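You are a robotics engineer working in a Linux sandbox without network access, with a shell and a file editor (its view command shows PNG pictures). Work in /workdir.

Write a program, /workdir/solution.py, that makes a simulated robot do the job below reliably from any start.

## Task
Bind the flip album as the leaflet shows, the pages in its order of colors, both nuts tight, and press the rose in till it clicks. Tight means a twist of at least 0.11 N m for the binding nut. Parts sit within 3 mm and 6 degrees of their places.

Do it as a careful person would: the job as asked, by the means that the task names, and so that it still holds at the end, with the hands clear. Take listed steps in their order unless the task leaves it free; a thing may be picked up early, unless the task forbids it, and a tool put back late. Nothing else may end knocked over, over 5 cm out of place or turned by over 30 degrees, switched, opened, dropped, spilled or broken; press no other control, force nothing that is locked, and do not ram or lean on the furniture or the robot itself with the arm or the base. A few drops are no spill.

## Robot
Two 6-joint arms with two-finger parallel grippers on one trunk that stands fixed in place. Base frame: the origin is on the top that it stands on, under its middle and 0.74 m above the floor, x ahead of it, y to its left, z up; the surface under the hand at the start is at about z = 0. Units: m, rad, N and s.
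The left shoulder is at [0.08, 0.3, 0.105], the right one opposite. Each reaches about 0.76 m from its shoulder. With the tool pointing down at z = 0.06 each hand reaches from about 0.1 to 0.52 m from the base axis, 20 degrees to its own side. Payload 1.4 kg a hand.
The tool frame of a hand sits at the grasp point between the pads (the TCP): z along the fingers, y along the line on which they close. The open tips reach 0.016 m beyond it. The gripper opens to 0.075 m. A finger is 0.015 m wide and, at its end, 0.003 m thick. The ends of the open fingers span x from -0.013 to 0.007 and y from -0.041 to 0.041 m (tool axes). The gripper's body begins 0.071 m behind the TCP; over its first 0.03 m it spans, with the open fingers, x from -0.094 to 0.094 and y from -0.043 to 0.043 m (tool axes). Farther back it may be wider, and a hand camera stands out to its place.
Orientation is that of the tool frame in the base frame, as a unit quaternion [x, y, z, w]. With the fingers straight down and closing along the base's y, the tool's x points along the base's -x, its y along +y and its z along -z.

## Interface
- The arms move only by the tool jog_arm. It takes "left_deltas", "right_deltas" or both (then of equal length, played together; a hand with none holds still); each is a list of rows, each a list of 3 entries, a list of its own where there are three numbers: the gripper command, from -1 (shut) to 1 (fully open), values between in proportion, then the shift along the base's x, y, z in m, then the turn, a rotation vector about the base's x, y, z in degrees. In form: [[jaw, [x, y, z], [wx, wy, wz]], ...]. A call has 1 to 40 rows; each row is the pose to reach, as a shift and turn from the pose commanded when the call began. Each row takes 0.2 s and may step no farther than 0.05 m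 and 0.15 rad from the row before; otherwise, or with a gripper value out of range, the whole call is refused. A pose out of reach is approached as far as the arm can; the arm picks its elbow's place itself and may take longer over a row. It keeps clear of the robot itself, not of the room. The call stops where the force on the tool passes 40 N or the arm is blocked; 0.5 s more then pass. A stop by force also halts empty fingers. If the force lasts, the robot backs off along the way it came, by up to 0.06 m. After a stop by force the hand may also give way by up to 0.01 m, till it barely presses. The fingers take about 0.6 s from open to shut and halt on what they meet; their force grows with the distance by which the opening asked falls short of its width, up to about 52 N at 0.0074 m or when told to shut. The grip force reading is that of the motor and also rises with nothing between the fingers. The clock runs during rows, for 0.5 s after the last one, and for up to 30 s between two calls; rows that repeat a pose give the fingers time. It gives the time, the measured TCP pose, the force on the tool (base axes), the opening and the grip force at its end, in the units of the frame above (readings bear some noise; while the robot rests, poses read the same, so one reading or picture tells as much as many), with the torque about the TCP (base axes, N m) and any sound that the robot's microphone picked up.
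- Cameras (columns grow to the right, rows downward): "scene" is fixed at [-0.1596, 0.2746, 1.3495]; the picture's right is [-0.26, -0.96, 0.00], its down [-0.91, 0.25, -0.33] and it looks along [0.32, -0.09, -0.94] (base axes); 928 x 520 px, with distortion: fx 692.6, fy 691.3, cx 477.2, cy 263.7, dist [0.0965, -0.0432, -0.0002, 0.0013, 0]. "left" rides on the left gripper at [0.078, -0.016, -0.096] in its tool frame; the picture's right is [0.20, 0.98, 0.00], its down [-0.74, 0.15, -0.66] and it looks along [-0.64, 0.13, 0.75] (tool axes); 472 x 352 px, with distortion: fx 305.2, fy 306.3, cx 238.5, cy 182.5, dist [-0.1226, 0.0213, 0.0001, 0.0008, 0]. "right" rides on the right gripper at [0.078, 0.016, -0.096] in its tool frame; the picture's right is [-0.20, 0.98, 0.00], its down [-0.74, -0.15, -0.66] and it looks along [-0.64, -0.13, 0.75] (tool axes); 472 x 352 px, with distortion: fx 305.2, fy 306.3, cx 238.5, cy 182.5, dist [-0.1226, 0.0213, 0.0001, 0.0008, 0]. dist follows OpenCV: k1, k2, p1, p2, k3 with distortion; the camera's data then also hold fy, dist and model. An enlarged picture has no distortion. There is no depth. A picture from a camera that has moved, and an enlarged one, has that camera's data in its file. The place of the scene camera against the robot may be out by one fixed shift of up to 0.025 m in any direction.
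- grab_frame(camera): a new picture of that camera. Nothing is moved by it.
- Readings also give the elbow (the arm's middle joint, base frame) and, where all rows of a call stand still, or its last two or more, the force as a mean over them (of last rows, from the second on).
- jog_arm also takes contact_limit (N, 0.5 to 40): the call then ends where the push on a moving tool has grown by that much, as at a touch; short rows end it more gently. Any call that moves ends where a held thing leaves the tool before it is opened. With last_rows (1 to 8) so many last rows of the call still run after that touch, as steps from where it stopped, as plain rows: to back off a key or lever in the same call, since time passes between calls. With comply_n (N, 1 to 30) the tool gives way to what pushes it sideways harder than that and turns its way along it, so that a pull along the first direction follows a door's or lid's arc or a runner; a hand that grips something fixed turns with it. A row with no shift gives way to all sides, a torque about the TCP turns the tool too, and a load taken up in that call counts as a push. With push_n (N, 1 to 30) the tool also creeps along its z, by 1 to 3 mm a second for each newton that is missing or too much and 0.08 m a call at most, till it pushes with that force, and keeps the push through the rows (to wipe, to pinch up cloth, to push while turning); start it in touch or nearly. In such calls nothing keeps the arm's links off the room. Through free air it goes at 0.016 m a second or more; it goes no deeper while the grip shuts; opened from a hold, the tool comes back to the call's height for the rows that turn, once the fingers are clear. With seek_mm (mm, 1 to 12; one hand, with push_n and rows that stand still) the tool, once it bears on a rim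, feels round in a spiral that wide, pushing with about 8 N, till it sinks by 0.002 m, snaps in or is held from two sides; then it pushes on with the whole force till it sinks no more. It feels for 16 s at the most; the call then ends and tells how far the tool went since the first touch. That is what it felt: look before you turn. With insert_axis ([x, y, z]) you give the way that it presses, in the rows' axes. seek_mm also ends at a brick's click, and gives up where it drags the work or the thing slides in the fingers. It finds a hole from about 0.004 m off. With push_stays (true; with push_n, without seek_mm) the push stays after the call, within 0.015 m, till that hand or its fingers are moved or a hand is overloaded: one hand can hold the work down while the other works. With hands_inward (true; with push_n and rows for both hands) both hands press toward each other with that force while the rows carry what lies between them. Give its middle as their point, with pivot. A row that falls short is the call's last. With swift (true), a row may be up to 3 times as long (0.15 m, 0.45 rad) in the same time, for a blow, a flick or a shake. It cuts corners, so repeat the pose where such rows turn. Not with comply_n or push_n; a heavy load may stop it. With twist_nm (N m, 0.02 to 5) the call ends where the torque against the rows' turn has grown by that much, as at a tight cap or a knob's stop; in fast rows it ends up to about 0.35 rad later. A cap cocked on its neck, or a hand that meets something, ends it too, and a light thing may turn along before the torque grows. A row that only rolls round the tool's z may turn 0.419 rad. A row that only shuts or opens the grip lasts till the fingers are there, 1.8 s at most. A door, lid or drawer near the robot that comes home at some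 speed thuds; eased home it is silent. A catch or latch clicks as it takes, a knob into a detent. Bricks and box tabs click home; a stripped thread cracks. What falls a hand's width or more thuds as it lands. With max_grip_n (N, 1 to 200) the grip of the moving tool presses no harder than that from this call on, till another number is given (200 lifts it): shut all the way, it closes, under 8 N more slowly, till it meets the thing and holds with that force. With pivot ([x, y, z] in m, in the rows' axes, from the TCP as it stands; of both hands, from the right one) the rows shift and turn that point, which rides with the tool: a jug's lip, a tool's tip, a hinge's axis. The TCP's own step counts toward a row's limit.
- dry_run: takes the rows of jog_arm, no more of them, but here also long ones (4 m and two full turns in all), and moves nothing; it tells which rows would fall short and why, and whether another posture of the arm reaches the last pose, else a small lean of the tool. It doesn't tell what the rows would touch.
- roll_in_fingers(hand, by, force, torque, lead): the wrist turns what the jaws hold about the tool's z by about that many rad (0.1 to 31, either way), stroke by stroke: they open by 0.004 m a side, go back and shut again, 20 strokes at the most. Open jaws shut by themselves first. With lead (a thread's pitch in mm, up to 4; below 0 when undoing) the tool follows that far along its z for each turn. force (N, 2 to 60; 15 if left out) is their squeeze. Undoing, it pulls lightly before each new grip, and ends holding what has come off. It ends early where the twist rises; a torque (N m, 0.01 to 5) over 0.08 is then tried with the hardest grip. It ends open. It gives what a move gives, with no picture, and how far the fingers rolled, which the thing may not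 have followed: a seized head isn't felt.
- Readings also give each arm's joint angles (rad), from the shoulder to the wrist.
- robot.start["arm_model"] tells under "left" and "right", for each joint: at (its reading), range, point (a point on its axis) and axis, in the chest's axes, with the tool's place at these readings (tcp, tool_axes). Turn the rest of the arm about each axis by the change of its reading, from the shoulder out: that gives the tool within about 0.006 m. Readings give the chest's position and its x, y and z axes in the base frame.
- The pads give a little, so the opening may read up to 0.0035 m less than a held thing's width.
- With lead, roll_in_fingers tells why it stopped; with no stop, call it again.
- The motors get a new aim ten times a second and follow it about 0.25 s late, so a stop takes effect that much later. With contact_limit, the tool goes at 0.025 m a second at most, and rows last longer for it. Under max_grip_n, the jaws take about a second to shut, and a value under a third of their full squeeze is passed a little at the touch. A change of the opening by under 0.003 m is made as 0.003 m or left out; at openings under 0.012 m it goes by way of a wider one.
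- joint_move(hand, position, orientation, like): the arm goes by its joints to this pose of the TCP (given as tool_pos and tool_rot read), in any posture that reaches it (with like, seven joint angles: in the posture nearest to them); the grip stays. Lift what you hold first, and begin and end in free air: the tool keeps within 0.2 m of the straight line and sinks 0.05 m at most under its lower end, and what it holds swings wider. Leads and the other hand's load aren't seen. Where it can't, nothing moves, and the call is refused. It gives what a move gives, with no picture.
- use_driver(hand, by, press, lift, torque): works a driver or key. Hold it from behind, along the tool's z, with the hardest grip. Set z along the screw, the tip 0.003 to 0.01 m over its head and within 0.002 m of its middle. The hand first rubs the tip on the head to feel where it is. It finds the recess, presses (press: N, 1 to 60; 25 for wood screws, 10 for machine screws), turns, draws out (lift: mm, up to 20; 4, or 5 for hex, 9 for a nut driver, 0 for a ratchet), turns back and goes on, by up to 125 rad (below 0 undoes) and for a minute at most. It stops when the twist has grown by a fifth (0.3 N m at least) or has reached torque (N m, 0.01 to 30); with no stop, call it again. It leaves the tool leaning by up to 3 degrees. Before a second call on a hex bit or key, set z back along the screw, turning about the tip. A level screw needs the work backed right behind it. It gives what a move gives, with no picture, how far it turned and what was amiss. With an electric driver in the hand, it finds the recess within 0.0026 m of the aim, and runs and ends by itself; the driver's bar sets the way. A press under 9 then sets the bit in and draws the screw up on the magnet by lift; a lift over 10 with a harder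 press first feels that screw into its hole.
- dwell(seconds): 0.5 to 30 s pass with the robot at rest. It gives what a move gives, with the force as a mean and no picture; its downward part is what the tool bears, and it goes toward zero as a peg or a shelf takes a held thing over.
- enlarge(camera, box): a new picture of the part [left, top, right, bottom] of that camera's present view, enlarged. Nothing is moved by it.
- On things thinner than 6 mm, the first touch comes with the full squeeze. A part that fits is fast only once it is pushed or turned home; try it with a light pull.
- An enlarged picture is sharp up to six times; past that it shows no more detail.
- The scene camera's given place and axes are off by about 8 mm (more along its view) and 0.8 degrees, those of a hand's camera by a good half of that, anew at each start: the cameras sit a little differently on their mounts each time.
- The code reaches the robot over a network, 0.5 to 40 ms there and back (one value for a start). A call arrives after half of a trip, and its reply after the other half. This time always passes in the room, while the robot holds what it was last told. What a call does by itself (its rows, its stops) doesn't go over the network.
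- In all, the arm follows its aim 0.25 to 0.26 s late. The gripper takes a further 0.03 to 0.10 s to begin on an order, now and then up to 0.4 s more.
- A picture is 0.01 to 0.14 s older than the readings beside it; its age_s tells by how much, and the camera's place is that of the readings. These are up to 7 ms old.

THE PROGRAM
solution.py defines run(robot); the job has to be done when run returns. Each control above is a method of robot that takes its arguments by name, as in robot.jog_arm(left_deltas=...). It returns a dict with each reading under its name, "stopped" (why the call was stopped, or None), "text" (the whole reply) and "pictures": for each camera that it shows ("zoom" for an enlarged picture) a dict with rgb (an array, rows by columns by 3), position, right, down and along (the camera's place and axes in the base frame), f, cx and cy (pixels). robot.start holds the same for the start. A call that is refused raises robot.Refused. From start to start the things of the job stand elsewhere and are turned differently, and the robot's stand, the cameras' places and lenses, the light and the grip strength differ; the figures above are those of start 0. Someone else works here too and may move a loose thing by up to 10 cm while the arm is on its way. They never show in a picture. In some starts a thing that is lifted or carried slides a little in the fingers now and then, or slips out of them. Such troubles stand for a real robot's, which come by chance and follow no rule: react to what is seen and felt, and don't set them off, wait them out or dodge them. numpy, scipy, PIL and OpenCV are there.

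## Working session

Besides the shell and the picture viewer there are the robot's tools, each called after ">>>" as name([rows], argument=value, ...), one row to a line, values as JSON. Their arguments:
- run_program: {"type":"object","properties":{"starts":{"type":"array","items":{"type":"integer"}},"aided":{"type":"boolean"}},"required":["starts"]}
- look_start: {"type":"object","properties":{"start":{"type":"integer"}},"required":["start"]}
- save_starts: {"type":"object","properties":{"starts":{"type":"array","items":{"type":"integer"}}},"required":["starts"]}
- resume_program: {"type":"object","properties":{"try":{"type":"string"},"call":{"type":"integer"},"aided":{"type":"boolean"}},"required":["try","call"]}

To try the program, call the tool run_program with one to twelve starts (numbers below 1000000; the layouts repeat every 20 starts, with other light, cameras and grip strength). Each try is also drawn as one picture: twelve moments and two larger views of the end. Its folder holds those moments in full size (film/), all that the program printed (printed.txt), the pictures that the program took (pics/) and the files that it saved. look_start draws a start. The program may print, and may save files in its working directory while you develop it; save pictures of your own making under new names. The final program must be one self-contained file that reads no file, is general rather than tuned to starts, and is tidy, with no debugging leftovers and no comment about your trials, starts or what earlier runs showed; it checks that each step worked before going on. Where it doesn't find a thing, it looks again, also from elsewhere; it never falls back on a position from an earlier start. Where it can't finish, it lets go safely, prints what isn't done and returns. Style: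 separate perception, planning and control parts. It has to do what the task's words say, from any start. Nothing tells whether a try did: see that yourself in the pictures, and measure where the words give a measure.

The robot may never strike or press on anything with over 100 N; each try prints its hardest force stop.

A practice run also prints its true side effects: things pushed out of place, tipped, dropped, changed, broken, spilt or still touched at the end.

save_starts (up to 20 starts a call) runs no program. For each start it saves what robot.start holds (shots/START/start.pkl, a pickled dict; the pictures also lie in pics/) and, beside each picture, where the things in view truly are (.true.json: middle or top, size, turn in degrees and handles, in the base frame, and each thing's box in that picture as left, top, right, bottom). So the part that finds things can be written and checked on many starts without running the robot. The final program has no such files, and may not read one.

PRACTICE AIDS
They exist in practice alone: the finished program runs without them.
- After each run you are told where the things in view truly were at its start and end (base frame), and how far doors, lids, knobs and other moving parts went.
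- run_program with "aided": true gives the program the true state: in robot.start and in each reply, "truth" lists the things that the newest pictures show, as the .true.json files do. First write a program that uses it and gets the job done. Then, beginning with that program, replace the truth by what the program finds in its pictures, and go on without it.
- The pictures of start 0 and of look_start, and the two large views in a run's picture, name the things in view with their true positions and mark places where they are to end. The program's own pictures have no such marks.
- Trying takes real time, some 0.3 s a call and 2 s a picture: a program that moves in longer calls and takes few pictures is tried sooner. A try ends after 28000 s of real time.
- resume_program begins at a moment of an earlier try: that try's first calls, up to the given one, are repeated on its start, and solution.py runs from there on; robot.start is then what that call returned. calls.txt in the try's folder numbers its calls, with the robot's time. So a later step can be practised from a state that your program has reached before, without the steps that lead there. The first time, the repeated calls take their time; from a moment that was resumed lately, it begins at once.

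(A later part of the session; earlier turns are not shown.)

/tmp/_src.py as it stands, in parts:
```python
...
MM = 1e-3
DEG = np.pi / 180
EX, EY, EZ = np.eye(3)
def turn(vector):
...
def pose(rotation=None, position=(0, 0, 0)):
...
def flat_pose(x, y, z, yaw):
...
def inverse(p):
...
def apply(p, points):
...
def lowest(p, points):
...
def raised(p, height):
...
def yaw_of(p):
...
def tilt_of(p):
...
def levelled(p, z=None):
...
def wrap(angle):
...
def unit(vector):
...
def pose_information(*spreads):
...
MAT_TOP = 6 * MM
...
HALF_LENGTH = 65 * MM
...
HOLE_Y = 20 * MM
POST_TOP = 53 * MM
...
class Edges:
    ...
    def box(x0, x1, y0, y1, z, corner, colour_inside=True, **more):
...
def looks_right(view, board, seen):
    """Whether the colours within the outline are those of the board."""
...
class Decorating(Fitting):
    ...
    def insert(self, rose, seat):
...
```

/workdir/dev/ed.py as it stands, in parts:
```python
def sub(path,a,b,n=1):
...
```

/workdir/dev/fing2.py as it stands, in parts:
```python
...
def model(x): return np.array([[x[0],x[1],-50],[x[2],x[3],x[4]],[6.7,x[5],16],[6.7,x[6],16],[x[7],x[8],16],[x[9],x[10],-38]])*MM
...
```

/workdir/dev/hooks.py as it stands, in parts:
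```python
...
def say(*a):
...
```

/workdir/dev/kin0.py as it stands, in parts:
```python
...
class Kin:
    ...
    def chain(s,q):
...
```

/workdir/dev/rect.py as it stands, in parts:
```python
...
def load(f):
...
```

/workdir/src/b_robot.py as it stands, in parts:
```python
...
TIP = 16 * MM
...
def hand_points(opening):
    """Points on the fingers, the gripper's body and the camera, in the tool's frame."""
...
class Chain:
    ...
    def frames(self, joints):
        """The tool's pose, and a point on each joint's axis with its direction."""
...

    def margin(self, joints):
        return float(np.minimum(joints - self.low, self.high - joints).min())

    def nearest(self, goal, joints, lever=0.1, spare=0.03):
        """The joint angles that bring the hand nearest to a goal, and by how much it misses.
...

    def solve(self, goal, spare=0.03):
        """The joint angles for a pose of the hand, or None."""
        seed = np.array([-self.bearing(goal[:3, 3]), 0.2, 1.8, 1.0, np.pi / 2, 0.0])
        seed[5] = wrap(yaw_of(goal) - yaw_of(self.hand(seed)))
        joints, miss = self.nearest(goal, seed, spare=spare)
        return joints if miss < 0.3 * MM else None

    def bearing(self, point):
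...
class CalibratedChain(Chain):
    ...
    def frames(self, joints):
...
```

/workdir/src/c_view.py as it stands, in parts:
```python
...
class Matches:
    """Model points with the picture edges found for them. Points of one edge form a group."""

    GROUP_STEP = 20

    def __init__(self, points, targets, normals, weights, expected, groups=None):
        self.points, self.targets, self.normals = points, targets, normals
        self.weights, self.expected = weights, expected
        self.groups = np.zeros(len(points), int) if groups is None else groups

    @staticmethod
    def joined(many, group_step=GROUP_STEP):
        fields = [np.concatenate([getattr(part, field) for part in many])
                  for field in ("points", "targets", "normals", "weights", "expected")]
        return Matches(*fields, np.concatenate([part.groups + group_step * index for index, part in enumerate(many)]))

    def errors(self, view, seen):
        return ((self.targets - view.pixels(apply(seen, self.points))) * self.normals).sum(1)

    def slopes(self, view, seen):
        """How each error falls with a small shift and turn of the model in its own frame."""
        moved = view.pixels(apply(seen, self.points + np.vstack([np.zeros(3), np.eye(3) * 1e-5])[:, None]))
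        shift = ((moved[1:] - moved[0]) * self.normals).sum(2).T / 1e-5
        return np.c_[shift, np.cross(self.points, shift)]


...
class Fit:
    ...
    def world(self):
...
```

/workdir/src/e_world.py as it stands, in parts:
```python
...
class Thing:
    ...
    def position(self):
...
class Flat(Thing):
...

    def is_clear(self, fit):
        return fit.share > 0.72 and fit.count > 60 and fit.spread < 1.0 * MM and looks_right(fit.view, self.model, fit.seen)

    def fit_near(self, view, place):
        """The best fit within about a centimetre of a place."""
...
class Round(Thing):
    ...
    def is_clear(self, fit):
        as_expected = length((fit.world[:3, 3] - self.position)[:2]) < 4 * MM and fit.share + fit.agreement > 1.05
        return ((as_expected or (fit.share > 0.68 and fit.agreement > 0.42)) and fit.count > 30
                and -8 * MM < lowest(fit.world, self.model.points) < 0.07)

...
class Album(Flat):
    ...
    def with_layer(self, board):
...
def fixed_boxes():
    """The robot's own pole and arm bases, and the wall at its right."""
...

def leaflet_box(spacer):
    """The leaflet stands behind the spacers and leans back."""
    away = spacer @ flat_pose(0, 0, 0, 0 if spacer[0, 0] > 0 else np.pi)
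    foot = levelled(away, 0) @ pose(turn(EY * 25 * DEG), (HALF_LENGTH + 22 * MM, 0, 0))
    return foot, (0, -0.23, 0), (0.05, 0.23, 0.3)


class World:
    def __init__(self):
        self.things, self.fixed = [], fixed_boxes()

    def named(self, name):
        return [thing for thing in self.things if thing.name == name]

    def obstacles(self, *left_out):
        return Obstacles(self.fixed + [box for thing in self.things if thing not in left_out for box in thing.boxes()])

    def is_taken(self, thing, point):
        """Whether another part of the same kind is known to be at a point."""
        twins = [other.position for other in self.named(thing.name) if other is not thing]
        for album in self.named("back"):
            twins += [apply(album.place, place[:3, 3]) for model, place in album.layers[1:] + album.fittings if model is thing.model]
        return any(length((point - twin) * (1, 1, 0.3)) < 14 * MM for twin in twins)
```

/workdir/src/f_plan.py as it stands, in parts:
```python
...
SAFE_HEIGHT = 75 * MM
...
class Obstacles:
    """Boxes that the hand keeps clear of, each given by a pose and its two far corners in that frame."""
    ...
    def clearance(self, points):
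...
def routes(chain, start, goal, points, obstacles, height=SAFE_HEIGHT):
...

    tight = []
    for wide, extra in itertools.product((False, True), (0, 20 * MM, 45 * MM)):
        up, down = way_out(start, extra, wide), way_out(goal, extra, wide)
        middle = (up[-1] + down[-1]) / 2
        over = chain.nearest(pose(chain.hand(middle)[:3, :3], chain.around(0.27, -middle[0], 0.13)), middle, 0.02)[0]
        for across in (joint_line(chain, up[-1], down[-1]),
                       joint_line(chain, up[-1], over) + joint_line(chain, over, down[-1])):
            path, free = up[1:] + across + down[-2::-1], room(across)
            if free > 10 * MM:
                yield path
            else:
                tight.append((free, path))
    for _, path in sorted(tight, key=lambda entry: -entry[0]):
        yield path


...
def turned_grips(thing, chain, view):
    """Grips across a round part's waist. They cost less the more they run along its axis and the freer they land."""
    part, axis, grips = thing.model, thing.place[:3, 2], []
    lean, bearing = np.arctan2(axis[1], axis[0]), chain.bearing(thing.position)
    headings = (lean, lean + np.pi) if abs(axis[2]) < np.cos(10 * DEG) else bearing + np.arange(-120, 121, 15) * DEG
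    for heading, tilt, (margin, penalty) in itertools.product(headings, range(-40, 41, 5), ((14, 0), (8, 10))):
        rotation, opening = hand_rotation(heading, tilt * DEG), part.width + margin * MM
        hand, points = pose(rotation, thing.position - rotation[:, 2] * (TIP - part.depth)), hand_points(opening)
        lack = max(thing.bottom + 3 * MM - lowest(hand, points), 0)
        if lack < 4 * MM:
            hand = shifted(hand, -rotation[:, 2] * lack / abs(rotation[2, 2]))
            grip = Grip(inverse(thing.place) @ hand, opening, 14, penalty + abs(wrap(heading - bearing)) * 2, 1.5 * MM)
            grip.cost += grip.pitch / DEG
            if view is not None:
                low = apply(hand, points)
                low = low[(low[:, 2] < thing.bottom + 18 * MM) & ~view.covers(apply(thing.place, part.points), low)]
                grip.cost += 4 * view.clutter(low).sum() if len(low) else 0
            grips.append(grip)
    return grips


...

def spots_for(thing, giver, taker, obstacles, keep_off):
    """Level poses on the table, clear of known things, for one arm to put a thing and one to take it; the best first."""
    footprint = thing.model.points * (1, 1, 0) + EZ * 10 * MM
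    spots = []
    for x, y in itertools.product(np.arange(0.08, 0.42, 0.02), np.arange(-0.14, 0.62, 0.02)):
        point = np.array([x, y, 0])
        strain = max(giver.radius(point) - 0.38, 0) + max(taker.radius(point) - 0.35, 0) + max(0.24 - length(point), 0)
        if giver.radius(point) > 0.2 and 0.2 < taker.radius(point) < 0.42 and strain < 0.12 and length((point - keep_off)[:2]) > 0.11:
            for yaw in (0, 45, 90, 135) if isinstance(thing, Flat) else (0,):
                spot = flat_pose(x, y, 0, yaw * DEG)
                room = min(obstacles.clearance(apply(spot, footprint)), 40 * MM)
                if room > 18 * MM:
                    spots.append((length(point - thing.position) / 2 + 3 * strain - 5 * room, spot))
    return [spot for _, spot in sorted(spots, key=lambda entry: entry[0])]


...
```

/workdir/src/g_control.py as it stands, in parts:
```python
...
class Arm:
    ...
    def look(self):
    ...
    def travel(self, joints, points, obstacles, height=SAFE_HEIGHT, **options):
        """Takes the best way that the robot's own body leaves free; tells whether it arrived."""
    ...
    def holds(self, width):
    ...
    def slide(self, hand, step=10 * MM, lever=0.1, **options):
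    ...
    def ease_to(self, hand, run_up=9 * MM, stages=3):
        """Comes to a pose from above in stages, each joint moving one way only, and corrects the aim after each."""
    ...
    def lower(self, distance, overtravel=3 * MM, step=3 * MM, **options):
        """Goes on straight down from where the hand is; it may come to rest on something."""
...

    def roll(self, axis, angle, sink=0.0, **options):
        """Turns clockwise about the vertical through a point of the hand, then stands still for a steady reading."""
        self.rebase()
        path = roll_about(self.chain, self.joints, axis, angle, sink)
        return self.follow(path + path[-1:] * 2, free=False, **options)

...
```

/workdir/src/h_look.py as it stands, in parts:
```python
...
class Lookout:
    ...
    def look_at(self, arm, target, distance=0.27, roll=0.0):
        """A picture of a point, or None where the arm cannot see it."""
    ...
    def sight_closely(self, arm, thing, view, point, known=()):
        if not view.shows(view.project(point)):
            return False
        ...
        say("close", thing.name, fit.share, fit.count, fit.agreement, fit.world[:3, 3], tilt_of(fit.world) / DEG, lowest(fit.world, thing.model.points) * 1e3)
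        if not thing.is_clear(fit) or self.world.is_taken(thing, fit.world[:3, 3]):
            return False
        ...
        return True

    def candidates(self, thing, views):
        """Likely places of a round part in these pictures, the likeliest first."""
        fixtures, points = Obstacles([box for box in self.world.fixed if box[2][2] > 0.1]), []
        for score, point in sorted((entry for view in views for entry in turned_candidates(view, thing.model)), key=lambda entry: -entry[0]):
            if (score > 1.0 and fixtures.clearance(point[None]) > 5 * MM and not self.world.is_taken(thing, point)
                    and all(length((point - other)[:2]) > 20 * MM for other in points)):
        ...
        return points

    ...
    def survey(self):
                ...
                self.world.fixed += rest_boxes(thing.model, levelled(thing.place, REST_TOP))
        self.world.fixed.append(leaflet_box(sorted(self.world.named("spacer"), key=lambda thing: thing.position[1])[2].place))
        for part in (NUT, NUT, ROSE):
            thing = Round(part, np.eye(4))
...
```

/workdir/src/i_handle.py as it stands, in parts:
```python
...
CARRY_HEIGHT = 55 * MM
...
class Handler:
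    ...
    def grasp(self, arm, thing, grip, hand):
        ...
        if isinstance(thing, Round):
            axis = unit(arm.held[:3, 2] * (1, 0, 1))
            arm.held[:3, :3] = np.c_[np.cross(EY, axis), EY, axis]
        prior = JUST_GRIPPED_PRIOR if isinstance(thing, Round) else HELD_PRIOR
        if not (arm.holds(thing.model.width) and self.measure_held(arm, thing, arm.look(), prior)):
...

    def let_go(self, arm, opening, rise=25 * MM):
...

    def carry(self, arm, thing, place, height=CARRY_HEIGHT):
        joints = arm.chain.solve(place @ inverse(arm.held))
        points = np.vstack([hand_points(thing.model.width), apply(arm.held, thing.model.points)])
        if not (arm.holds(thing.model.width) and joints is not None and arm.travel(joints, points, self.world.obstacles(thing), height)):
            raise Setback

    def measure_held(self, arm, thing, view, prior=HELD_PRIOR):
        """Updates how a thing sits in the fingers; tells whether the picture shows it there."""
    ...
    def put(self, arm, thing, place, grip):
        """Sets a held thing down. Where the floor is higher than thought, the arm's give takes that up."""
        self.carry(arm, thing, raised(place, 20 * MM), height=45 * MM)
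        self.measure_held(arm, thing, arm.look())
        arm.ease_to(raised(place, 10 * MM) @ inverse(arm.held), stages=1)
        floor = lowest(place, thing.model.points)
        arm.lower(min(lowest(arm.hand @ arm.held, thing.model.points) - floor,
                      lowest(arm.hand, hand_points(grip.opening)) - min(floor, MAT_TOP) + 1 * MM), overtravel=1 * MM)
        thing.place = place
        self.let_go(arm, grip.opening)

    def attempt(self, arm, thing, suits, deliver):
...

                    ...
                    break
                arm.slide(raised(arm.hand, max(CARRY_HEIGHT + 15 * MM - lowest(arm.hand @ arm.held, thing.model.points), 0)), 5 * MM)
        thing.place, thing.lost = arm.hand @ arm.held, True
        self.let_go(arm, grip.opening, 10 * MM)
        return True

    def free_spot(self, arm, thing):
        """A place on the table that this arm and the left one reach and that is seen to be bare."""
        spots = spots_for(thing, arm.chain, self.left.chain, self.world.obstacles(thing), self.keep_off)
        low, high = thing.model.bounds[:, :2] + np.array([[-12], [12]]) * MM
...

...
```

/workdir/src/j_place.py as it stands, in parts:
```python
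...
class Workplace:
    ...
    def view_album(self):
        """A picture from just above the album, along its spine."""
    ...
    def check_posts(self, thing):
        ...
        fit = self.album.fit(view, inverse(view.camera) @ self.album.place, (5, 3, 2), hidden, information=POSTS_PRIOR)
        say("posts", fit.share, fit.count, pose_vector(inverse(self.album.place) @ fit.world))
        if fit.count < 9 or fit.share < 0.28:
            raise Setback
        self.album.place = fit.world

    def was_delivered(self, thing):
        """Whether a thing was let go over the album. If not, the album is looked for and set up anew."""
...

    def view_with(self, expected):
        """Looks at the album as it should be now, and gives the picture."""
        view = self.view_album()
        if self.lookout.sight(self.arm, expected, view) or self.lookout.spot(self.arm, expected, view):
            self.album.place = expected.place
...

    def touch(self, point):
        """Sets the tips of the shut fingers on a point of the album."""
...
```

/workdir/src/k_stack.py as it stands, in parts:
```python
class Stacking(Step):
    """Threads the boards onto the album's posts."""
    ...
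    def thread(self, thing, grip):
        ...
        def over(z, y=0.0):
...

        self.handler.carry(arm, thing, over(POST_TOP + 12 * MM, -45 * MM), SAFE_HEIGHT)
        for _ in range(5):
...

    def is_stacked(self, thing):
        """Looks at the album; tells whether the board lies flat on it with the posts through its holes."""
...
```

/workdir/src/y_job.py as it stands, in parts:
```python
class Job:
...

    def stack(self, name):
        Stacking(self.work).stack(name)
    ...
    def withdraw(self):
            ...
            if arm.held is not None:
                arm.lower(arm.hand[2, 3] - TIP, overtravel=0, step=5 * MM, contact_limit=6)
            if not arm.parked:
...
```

```bash
cd /workdir && python3 - <<'E'
import pickle,numpy as np
for s in (0,1,3,9):
    L=pickle.load(open('runs/039_start%d/record.pkl'%s,'rb'));T={}
    for r in L:
        for t in r['truth']: T.setdefault(t['name'],t)
    print(s,[(k,T[k]['centre'],T[k].get('size'),T[k].get('yaw')) for k in T if k not in('album page','spacer strip','back cover','front cover','binding nut','paper rose','page rest')])
E
```

```text
0 [('spacer rest', [0.435, 0.22, 0.011], [0.2, 0.07, 0.009], -90.0), ('rose holder', [0.3, 0.535, 0.013], [0.05, 0.05, 0.014], -90.0), ('project board', [0.475, 0.22, 0.003], [0.78, 0.57, 0.006], -90.0), ('gingham', [0.298, 0.764, 0.024], None, None)]
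1 [('spacer rest', [0.433, 0.163, 0.011], [0.2, 0.07, 0.009], -91.0), ('rose holder', [0.305, 0.48, 0.013], [0.05, 0.05, 0.014], -91.0)]
3 [('spacer rest', [0.431, 0.166, 0.011], [0.2, 0.07, 0.009], -90.0), ('rose holder', [0.297, 0.481, 0.013], [0.05, 0.05, 0.014], -90.0)]
9 [('spacer rest', [0.439, 0.215, 0.011], [0.2, 0.07, 0.009], -91.0), ('rose holder', [0.307, 0.532, 0.013], [0.05, 0.05, 0.014], -91.0), ('gingham', [0.298, 0.764, 0.024], None, None), ('project board', [0.479, 0.215, 0.003], [0.78, 0.57, 0.006], -91.0)]
```

```bash
cd /workdir && python3 - <<'E'
import sys;sys.path.insert(0,'dev')
from ed import sub
# wall
sub('src/b_robot.py','''    def margin(self, joints):''','''    def elbow_room(self, joints):
        """How far the elbow stays within the robot's own width on the right, where a wall may be."""
        return self.frames(joints)[1][2, 1] + 0.365

    def margin(self, joints):''')
sub('src/b_robot.py','''        return joints if miss < 0.3 * MM else None''','''        return joints if miss < 0.3 * MM and self.elbow_room(joints) > 15 * MM else None''')
sub('src/f_plan.py','''            path, free = up[1:] + across + down[-2::-1], room(across)
            if free > 10 * MM:''','''            path, free = up[1:] + across + down[-2::-1], room(across)
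            if min(map(chain.elbow_room, path)) < min(chain.elbow_room(start) - 2 * MM, 0):
                continue
            if free > 10 * MM:''')
# kit
sub('src/e_world.py','''def leaflet_box(spacer):
    """The leaflet stands behind the spacers and leans back."""
    away = spacer @ flat_pose(0, 0, 0, 0 if spacer[0, 0] > 0 else np.pi)
    foot = levelled(away, 0) @ pose(turn(EY * 25 * DEG), (HALF_LENGTH + 22 * MM, 0, 0))
    return foot, (0, -0.23, 0), (0.05, 0.23, 0.3)


class World:
    def __init__(self):
        self.things, self.fixed = [], fixed_boxes()
''','''class World:
    MAT_SIZE = np.array([0.57, 0.78])

    def __init__(self):
        self.things, self.fixed, self.mat = [], fixed_boxes(), np.eye(4)

    def add_kit(self):
        """The mat, the leaning leaflet and the rose's holder have their places round the spacers."""
        spacer = sorted(self.named("spacer"), key=lambda thing: thing.position[1])[2].place
        self.mat = levelled(spacer, 0) @ flat_pose(0, 0, 0, 0 if spacer[0, 0] > 0 else np.pi) @ pose(None, EX * 40 * MM)
        self.fixed += [(self.mat @ pose(turn(EY * 25 * DEG), EX * 47 * MM), (0, -0.23, 0), (0.05, 0.23, 0.3)),
                       (self.mat, (0.09, -0.23, -0.1), (0.5, 0.23, 0.15)),
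                       (self.mat, (-0.2, 0.29, MAT_TOP), (-0.15, 0.34, 20 * MM))]

    def depth_on_mat(self, point):
        """How far a point lies within the mat's edge."""
        return float((self.MAT_SIZE / 2 - np.abs(apply(inverse(self.mat), point)[:2])).min())

    def is_open(self, point):
        """Whether a point lies outside all tall fixtures."""
        return Obstacles([box for box in self.fixed if box[2][2] > 0.1]).clearance(point[None]) > 5 * MM
''')
sub('src/e_world.py','''        return ((as_expected or (fit.share > 0.68 and fit.agreement > 0.42)) and fit.count > 30
                and -8 * MM''','''        return ((as_expected or (fit.share + fit.agreement > 1.15 and min(fit.share, fit.agreement) > 0.42)) and fit.count > 24
                and -8 * MM''')
sub('src/h_look.py','''        self.world.fixed.append(leaflet_box(sorted(self.world.named("spacer"), key=lambda thing: thing.position[1])[2].place))
''','''        self.world.add_kit()
''')
sub('src/h_look.py','''        fixtures, points = Obstacles([box for box in self.world.fixed if box[2][2] > 0.1]), []
''','''        points = []
''')
sub('src/h_look.py','''fixtures.clearance(point[None]) > 5 * MM and''','''self.world.is_open(point) and''')
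sub('src/h_look.py','''        if not thing.is_clear(fit) or self.world.is_taken(thing, fit.world[:3, 3]):''','''        if not (thing.is_clear(fit) and self.world.is_open(fit.world[:3, 3])) or self.world.is_taken(thing, fit.world[:3, 3]):''')
# grips and spots
sub('src/f_plan.py','''        if lack < 4 * MM:
            hand = shifted''','''        if lack < part.depth + 1 * MM:
            hand = shifted''')
sub('src/f_plan.py','''def spots_for(thing, giver, taker, obstacles, keep_off):
    """Level poses on the table, clear of known things, for one arm to put a thing and one to take it; the best first."""
    footprint = thing.model.points * (1, 1, 0) + EZ * 10 * MM
    spots = []''','''def spots_for(thing, giver, taker, world, keep_off):
    """Level poses on the table, clear of known things, for one arm to put a thing and one to take it; the best first."""
    footprint, obstacles = thing.model.points * (1, 1, 0) + EZ * 5 * MM, world.obstacles(thing)
    spots = []''')
sub('src/f_plan.py','''        point = np.array([x, y, 0])
        strain''','''        point = np.array([x, y, 0])
        floor = MAT_TOP * (world.depth_on_mat(point) > 0)
        strain''')
sub('src/f_plan.py','''                spot = flat_pose(x, y, 0, yaw * DEG)
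                room = min(obstacles.clearance(apply(spot, footprint)), 40 * MM)
''','''                spot = flat_pose(x, y, floor, yaw * DEG)
                room = min(obstacles.clearance(apply(spot, footprint)), abs(world.depth_on_mat(point)), 40 * MM)
''')
sub('src/i_handle.py','self.left.chain, self.world.obstacles(thing), self.keep_off)','self.left.chain, self.world, self.keep_off)')
# held
sub('src/i_handle.py','''            axis = unit(arm.held[:3, 2] * (1, 0, 1))
            arm.held[:3, :3] = np.c_[np.cross(EY, axis), EY, axis]
''','''            axis = arm.held[:3, 2]
            arm.held[:3, :3] = turn(np.cross(axis, unit(axis * (1, 0, 1)))) @ arm.held[:3, :3]
''')
sub('src/i_handle.py','''    def carry(self, arm, thing, place, height=CARRY_HEIGHT):
        joints = arm.chain.solve(place @ inverse(arm.held))
        points = np.vstack([hand_points(thing.model.width), apply(arm.held, thing.model.points)])
        if not (arm.holds(thing.model.width) and joints is not None and arm.travel(joints, points, self.world.obstacles(thing), height)):
            raise Setback
''','''    def carry(self, arm, thing, hand, height=CARRY_HEIGHT):
        joints = arm.chain.nearest(hand, arm.chain.seed(hand), lever=0.03)[0]
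        points = np.vstack([hand_points(thing.model.width), apply(arm.held, thing.model.points)])
        if not (arm.holds(thing.model.width) and arm.travel(joints, points, self.world.obstacles(thing), height)):
            raise Setback
''')
sub('src/b_robot.py','''    def solve(self, goal, spare=0.03):
        """The joint angles for a pose of the hand, or None."""
        seed = np.array([-self.bearing(goal[:3, 3]), 0.2, 1.8, 1.0, np.pi / 2, 0.0])
        seed[5] = wrap(yaw_of(goal) - yaw_of(self.hand(seed)))
        joints, miss = self.nearest(goal, seed, spare=spare)
''','''    def seed(self, goal):
        """Joint angles in the usual posture, turned toward a goal."""
        joints = np.array([-self.bearing(goal[:3, 3]), 0.2, 1.8, 1.0, np.pi / 2, 0.0])
        joints[5] = wrap(yaw_of(goal) - yaw_of(self.hand(joints)))
        return joints

    def solve(self, goal, spare=0.03):
        """The joint angles for a pose of the hand, or None."""
        joints, miss = self.nearest(goal, self.seed(goal), spare=spare)
''')
sub('src/i_handle.py','''        self.carry(arm, thing, raised(place, 20 * MM), height=45 * MM)
        self.measure_held(arm, thing, arm.look())
        arm.ease_to(raised(place, 10 * MM) @ inverse(arm.held), stages=1)
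        floor''','''        self.carry(arm, thing, raised(place @ grip.hand, 20 * MM), height=45 * MM)
        self.measure_held(arm, thing, arm.look())
        arm.ease_to(raised(place @ grip.hand, 10 * MM), stages=1)
        floor''')
sub('src/i_handle.py','''        thing.place = place
        self.let_go(arm, grip.opening)
''','''        thing.place = arm.hand @ arm.held if isinstance(thing, Round) else place
        self.let_go(arm, grip.opening)
''')
sub('src/i_handle.py','''                arm.slide(raised(arm.hand, max(CARRY_HEIGHT + 15 * MM - lowest(arm.hand @ arm.held, thing.model.points), 0)), 5 * MM)
        thing.place, thing.lost''','''                arm.slide(raised(arm.hand, max(CARRY_HEIGHT + 15 * MM - lowest(arm.hand @ arm.held, thing.model.points), 0)), 5 * MM)
        else:
            arm.touch_down()
        thing.place, thing.lost''')
sub('src/g_control.py','''    def roll(self, axis,''','''    def touch_down(self):
        """Goes down till the hand or its load meets something."""
        self.lower(self.hand[2, 3] - TIP, overtravel=0, step=5 * MM, contact_limit=6)

    def roll(self, axis,''')
sub('src/y_job.py','''                arm.lower(arm.hand[2, 3] - TIP, overtravel=0, step=5 * MM, contact_limit=6)''','''                arm.touch_down()''')
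# posts
sub('src/j_place.py','''        if fit.count < 9 or fit.share < 0.28:
            raise Setback''','''        if not ((fit.count > 15 and fit.share > 0.45) or (fit.count > 6 and self.album.share_of_posts(fit) > 0.55)):
            raise Setback''')
sub('src/j_place.py','''say("posts", fit.share, fit.count,''','''say("posts", fit.share, fit.count, self.album.share_of_posts(fit),''')
sub('src/e_world.py','''    def is_clear(self, fit):
        on_posts = fit.matches.expected & (fit.matches.groups < 2 * Matches.GROUP_STEP)
        return fit.share > 0.72 and fit.count > 90 and fit.spread < 1.0 * MM and fit.good[on_posts].sum() >= 0.3 * on_posts.sum()
''','''    @staticmethod
    def share_of_posts(fit):
        """The part of the posts' outline that a fit finds, of all that should show."""
        on_posts = fit.matches.expected & (fit.matches.groups < 2 * Matches.GROUP_STEP)
        return (fit.good[on_posts].sum() + 0.5) / (on_posts.sum() + 1)

    def is_clear(self, fit):
        return fit.share > 0.72 and fit.count > 90 and fit.spread < 1.0 * MM and self.share_of_posts(fit) > 0.3
''')
# stack
sub('src/k_stack.py','''over(POST_TOP + 12 * MM, -45 * MM), SAFE_HEIGHT)''','''over(POST_TOP + 12 * MM, -45 * MM) @ grip.hand, SAFE_HEIGHT)''')
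s=open('src/k_stack.py').read()
a=s.index('    def is_stacked');b=s.index('    def stack(')
s=s[:a]+'''    def height_over_seat(self, thing, view):
        """How far a board on the posts stands above its seat; None unless the picture shows it on them."""
        seat, holes = self.album.place @ self.album.seat(thing.model, self.album.top), thing.model.holes()
        for guess in (seat, *(seat @ pose(turn(EY * lean * DEG), EZ * 10 * MM) for lean in (-6, 0, 6))):
            fit = thing.fit(view, inverse(view.camera) @ guess, (8, 5, 3, 2), information=ON_POSTS_PRIOR)
            offsets = apply(inverse(seat) @ fit.world, holes) - holes
            say("layer", thing.name, fit.share, fit.count, offsets.ravel() * 1e3, tilt_of(fit.world) / DEG)
            if fit.share > 0.68 and np.abs(offsets[:, :2]).max() < 3.5 * MM and looks_right(view, thing.model, fit.seen):
                return np.abs(offsets[:, 2]).max()
        return None

    def is_stacked(self, thing):
        """Looks at the album; tells whether the board lies flat on it with the posts through its holes."""
        if not self.work.was_delivered(thing):
            return False
        doubts = 0
        while doubts < 4:
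            stacked = self.album.with_layer(thing.model)
            height = self.height_over_seat(thing, self.work.view_with(stacked, from_afar=doubts == 2))
            if height is not None and height < 4 * MM:
                return True
            if height is not None:
                say("PRESS", thing.name)
                self.work.touch((-8 * MM, HOLE_Y, stacked.top))
            doubts += 1 if height else 2
        thing.lost = True
        return False

'''+s[b:]
s=s.replace('class Stacking(Step):','ON_POSTS_PRIOR = pose_information(0.7 * MM, 0.7 * MM, 5 * MM, 2 * DEG, 5 * DEG, 0.5 * DEG)\n\n\nclass Stacking(Step):')
open('src/k_stack.py','w').write(s)
sub('src/j_place.py','''    def view_with(self, expected):
        """Looks at the album as it should be now, and gives the picture."""
        view = self.view_album()
''','''    def view_with(self, expected, from_afar=False):
        """Looks at the album as it should be now, and gives the picture."""
        view = (from_afar and self.lookout.look_at(self.arm, self.album.position, 0.24)) or self.view_album()
''')
E
sed -n 120,234p src/c_view.py
```

```text
def strongest_edges(profiles, likeness, reach):
    """Offset and strength of the clearest step in each profile that has the wanted colour just before it."""
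    slope = np.linalg.norm(profiles[:, 2:] - profiles[:, :-2], axis=2)
    offsets = np.arange(-reach, reach + 0.01, 0.5)
    step = slope[:, 5:-5]
    score = (np.minimum(step, 30) + 0.02 * step) * likeness[:, 3:-9] * np.exp(-0.5 * (offsets / reach) ** 2)
    rows, best = np.arange(len(score))[:, None], score.argmax(1) + 5
    for _ in range(2):
        best = np.clip(best + slope[rows, best[:, None] + [-1, 0, 1]].argmax(1) - 1, 3, slope.shape[1] - 4)
    peak = slope[rows, best[:, None] + np.arange(-3, 4)]
    peak = np.maximum(peak - 0.5 * peak[:, 3:4], 0)
    return (best - 5) * 0.5 - reach + peak @ (np.arange(-3, 4) * 0.5) / (peak.sum(1) + 1e-6), score.max(1)


def colour_likeness(colours, wanted):
    """Near 1 for the wanted colour, also in shade."""
    ratio = np.log(colours + 12) - np.log(wanted + 12)
    shade = ratio.mean(-1)
    return np.exp(-((ratio - shade[..., None]) ** 2).sum(-1) / 0.22 ** 2 - (shade / 0.7) ** 2)


class Matches:
    """Model points with the picture edges found for them. Points of one edge form a group."""

    GROUP_STEP = 20

    def __init__(self, points, targets, normals, weights, expected, groups=None):
        self.points, self.targets, self.normals = points, targets, normals
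        self.weights, self.expected = weights, expected
        self.groups = np.zeros(len(points), int) if groups is None else groups

    @staticmethod
    def joined(many, group_step=GROUP_STEP):
        fields = [np.concatenate([getattr(part, field) for part in many])
                  for field in ("points", "targets", "normals", "weights", "expected")]
        return Matches(*fields, np.concatenate([part.groups + group_step * index for index, part in enumerate(many)]))

    def errors(self, view, seen):
        return ((self.targets - view.pixels(apply(seen, self.points))) * self.normals).sum(1)

    def slopes(self, view, seen):
        """How each error falls with a small shift and turn of the model in its own frame."""
        moved = view.pixels(apply(seen, self.points + np.vstack([np.zeros(3), np.eye(3) * 1e-5])[:, None]))
        shift = ((moved[1:] - moved[0]) * self.normals).sum(2).T / 1e-5
        return np.c_[shift, np.cross(self.points, shift)]


def match_board(view, board, seen, reach, place=None, hidden=None):
    """Looks for the edges of a board that lies at place within a model which the camera sees at seen."""
    place = np.eye(4) if place is None else place
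    edges, where = board.edges, seen @ place
    toward = inverse(where)[:3, 3] - edges.points
    pixels, ahead, inside, foot = view.pixels(apply(where, edges.points + np.stack(
        [0 * edges.inward, np.cross(EZ, edges.inward) * 1e-4, edges.inward * 1e-4, -np.outer(edges.wall, EZ)])))
    normals = unit(ahead - pixels)[:, ::-1] * (-1, 1)
    normals *= -np.sign(((inside - pixels) * normals).sum(1))[:, None]
    wall_width = ((foot - pixels) * normals).sum(1) * np.where(edges.on_print, -1, 1)
    expected = (view.shows(pixels, hidden=hidden) & (toward[:, 2] > 0.15 * np.linalg.norm(toward, axis=1))
                & ~(edges.on_print & (wall_width > 0.5)))
    colours = view.sample((pixels - normals * (reach / 2 + 2.5))[:, None])[:, 0]
    plain = expected & ~edges.on_print & (colour_score(colours, board.colour) > 0.3)
    weights, offsets = np.zeros((2, len(pixels)))
    if plain.sum() >= 6:
        profiles = edge_profiles(view, pixels, normals, reach)
        offsets, strength = strongest_edges(profiles, colour_likeness(profiles, np.median(colours[plain], 0)), reach)
        weights = edges.weight * np.where(wall_width > 0.5, 0.3, 1.0) * (expected & (strength > 2.5))
    return Matches(apply(place, edges.points), pixels + normals * offsets[:, None], normals, weights, expected, edges.group)


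class Fit:
    """A model's pose in the camera's frame, with how well the picture bears it out."""

    def __init__(self, view, seen, matches, model):
        self.view, self.seen, self.matches, self.model = view, seen, matches, model
        self.errors = matches.errors(view, seen)
        self.good = (matches.weights > 0) & (np.abs(self.errors) < 0.9)
        self.count = int(self.good.sum())
        self.extent = self.count / len(self.good)
        shown = np.bincount(matches.groups, matches.expected)
        found = np.bincount(matches.groups, self.good)
        self.share = float((found / np.maximum(shown, 8)).sum() / max(np.minimum(shown / 8, 1).sum(), 1))
        slopes = matches.slopes(view, seen)
        self.information = slopes.T @ (slopes * (matches.weights * self.good)[:, None]) / EDGE_NOISE ** 2
        flat = np.ix_([0, 1, 5], [0, 1, 5])
        self.spread = float(np.sqrt(np.linalg.inv((self.information + LOOSE_PRIOR)[flat]).diagonal() @ [1, 1, 0.05 ** 2]))

    @property
    def world(self):
        return self.view.camera @ self.seen


EDGE_NOISE = 0.7
LOOSE_PRIOR = pose_information(0.03, 0.03, 0.03, 0.15, 0.15, 0.3)


def fit_edges(view, match, seen, reaches, prior=None, information=LOOSE_PRIOR, model=None):
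    """Moves a model till its edges lie on those in the picture. match(seen, reach) finds the edges."""
    prior = seen if prior is None else prior
    for reach in reaches:
        matches = match(seen, reach)
        if not matches.weights.any():
            break
        for scale in (reach, 0.6 * reach, 0.4 * reach):
            errors, slopes = matches.errors(view, seen), matches.slopes(view, seen)
            weights = matches.weights / (1 + (errors / scale) ** 2) ** 2 / EDGE_NOISE ** 2
            pull = slopes.T @ (weights * errors) + information @ pose_vector(inverse(seen) @ prior)
            seen = seen @ pose_from(np.linalg.solve(slopes.T @ (slopes * weights[:, None]) + information, pull))
    return Fit(view, seen, matches, model)


def fit_board(view, board, seen, reaches=(8, 5, 3, 2), **prior):
    return fit_edges(view, lambda at, reach: match_board(view, board, at, reach), seen, reaches, model=board, **prior)
```

```bash
cd /workdir; ls; wc -l src/*.py dev/*.py; cat dev/build.sh; cat dev/m1.py; cat dev/hooks.py
```

```text
__pycache__
bak
dev
old
pics
runs
shots
solution.py
src
start0
v
   128 src/a_geometry.py
   151 src/b_parts.py
   154 src/b_robot.py
   234 src/c_view.py
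   132 src/d_boards.py
   147 src/d_turned.py
    63 src/e_calibration.py
   190 src/e_world.py
   211 src/f_plan.py
   185 src/g_control.py
   172 src/h_look.py
   207 src/i_handle.py
   110 src/j_place.py
    86 src/k_stack.py
    56 src/l_fit.py
   157 src/m_nuts.py
    47 src/y_job.py
     9 src/z_main.py
    23 dev/an5.py
    16 dev/an6.py
     8 dev/an7.py
    10 dev/an8.py
    18 dev/an9.py
    17 dev/bench.py
    41 dev/cal1.py
    30 dev/cal2.py
    38 dev/cal3.py
    29 dev/cal4.py
    22 dev/colstat.py
    18 dev/e1.py
    30 dev/e2.py
    40 dev/e3.py
    30 dev/e4.py
    28 dev/e5.py
    29 dev/e6.py
    27 dev/e7.py
    18 dev/e8.py
     2 dev/ed.py
    61 dev/fing1.py
    35 dev/fing2.py
    78 dev/fit0.py
    82 dev/hooks.py
    36 dev/kin0.py
    17 dev/lag.py
    21 dev/lint.py
    82 dev/load.py
     8 dev/m1.py
    15 dev/m2.py
     4 dev/m3.py
    20 dev/m4.py
    15 dev/mkbench.py
    11 dev/mont.py
    12 dev/n1.py
    38 dev/n2.py
    35 dev/n3.py
    25 dev/n4.py
     8 dev/n5.py
     7 dev/n6.py
    20 dev/r1.py
    12 dev/r2.py
     8 dev/rect.py
    14 dev/show.py
     8 dev/t1.py
    13 dev/t10.py
    10 dev/t11.py
    36 dev/t12.py
    20 dev/t13.py
    12 dev/t14.py
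     7 dev/t15.py
    21 dev/t2.py
    25 dev/t3.py
     9 dev/t4.py
    26 dev/t5.py
    11 dev/t6.py
     6 dev/t7.py
     7 dev/t8.py
    24 dev/t9.py
    26 dev/x0.py
  3838 total
#!/bin/bash
cd /workdir; if [ -z "$1" ]; then cat src/[a-z]_*.py > solution.py; else cat src/[a-y]_*.py dev/hooks.py $1 > solution.py; fi; python3 -m py_compile solution.py && wc -l solution.py
def body(job):
    try: job.do();print('DONE');say('DONE')
    finally:
        try:
            if job.work and job.work.album.fittings: say('final',nut_truth(job.work.arm.robot))
        finally: job.withdraw()
def run(robot):
    guarded(robot,body)
import pickle, traceback, time, os
LOG=open('log.txt','w');PICS=[0]
def fmt(x):
    if isinstance(x,np.ndarray):
        if x.shape==(6,) and getattr(fmt,'pose',True) and np.abs(x[:3]).max()<.05: return '(%.1f %.1f %.1f | %.1f %.1f %.1f)'%(*x[:3]*1e3,*x[3:]/DEG)
        return '['+' '.join('%.4g'%round(v,4 if np.abs(x).max()<.7 else 1) for v in x.ravel())+']'
    if isinstance(x,(float,np.floating)): return '%.4g'%x
    return str(x)
def say(*a):
    LOG.write('c%d '%CALLS[0]+' '.join(fmt(x) for x in a)+'\n');LOG.flush()
JOB=[None];CALLS=[0];KEEP=[False];RECORD=[];JOGS=[]
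class Spy:
    def __init__(s,robot): s._r=robot;s.start=robot.start;s.Refused=robot.Refused;s.truth={}
    def __getattr__(s,name):
        f=getattr(s._r,name)
        def g(**k):
            r=f(**k);CALLS[0]+=1
            if name=='dry_run':
                if 'every row is in reach' not in r['text']: say('   dry',r['text'][:330].replace('\n',' '))
                return r
            if name not in('grab_frame','enlarge'): JOGS.append((CALLS[0],name,k,{a:b for a,b in r.items() if a not in('pictures','truth','text')}))
            extra={a:b for a,b in r.items() if a not in s.start and a not in('taken','truth') and 'times;' not in a and 'allow' not in a and 'mean' not in a}
            if r['stopped'] or extra: say('!!',name,r['stopped'],str(extra)[:400])
            if 'truth' in r and r.get('pictures'): s.truth=r['truth']
            return r
        return g
_look=Arm.adopt
def look(self,v):
    v=_look(self,v);v.call=CALLS[0];RECORD.append(dict(call=CALLS[0],jpg=cv2.imencode('.png',v.rgb)[1] if KEEP[0] else None,lens=(v.focal,v.centre,v.dist),side=self.side,joints=v.joints,opening=v.opening,camera=v.camera,mount=self.mount,errors=self.chain.errors,held=self.held,fits=[],truth=self.robot.truth));v.record=RECORD[-1];return v
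Arm.adopt=look
_fit=Thing.fit
def fit(self,view,*a,**k):
    f=_fit(self,view,*a,**k);m=f.matches
    view.record['fits'].append(dict(name=type(self).__name__+':'+self.model.name,px=view.pixels(apply(f.seen,m.points)),good=f.good,expected=m.expected,seen=f.seen,start=a[0],share=f.share,hidden=None));return f
Thing.fit=fit
_ft=fit_turned
def fit_turned(view,part,point,known=()):
    f=_ft(view,part,point,known);m=f.matches
    view.record['fits'].append(dict(name=part.name,px=view.pixels(apply(f.seen,m.points)),good=f.good,expected=m.expected,seen=f.seen,start=point,share=f.share,hidden=None));return f
def guarded(robot,body):
    job=JOB[0]=Job(Spy(robot))
    try: body(job)
    except Exception:
        t=traceback.format_exc();say(t);print(t[-300:])
    pickle.dump(RECORD,open('record.pkl','wb'));pickle.dump(({a:b for a,b in robot.start.items() if a not in('pictures','truth')},JOGS),open('jogs.pkl','wb'))
    return job
import sys,types,io,base64,zlib
_m=types.ModuleType('sol');sys.modules['sol']=_m
for _k,_v in list(globals().items()):
    if isinstance(_v,type) and _v.__module__ in('<run_path>','__main__','builtins') and _k[0].isupper():
        try: _v.__module__='sol';setattr(_m,_k,_v)
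        except TypeError: pass
def _models():
    d=dict(BOARDS);d.update({k:globals()[k] for k in('NUT','ROSE') if k in globals()});return d
class _P(pickle.Pickler):
    def persistent_id(s,o):
        if isinstance(o,Spy): return 'robot'
        if isinstance(o,weakref.WeakSet): return 'weak'
        if isinstance(o,(View,Fit)): return 'none'
        for k,v in _models().items():
            if o is v: return k
class _U(pickle.Unpickler):
    def persistent_load(s,k): return {'robot':s.spy,'weak':weakref.WeakSet(),'none':None,**_models()}[k]
def checkpoint(tag=''):
    with open('state_%d.pkl'%CALLS[0],'wb') as f: _P(f).dump(JOB[0])
    say('== checkpoint',tag)
def resumed(robot,path,body):
    spy=Spy(robot);u=_U(open(path,'rb'));u.spy=spy;job=JOB[0]=u.load();CALLS[0]=int(path.split('_')[-1][:-4])
    try: body(job)
    except Exception:
        t=traceback.format_exc();say(t);print(t[-200:])
    pickle.dump(RECORD,open('record.pkl','wb'));pickle.dump(({a:b for a,b in robot.start.items() if a not in('pictures','truth')},JOGS),open('jogs.pkl','wb'))
    return job
def nut_truth(r):
    B=[t for t in r.truth if t['name']=='back cover']
    if not B: return ''
    B=B[0];s='album %s %d t%d'%(B['centre'][:2],B['yaw'],B['tilt'])
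    for t in sorted(r.truth,key=lambda t:-t['centre'][0]):
        if t['name'] in('binding nut','paper rose') and t['foot_top_z'][0]>.04:
            d=turn(-EZ*B['yaw']*DEG)@(np.array(t['centre'])-B['centre'])*1e3
            s+=' | %s (%.0f %.0f) z%.0f rel %d t%d'%(t['name'][-4:],d[0],d[1],t['foot_top_z'][0]*1e3,(t['yaw']-B['yaw'])%360,t['tilt'])
    return s
```

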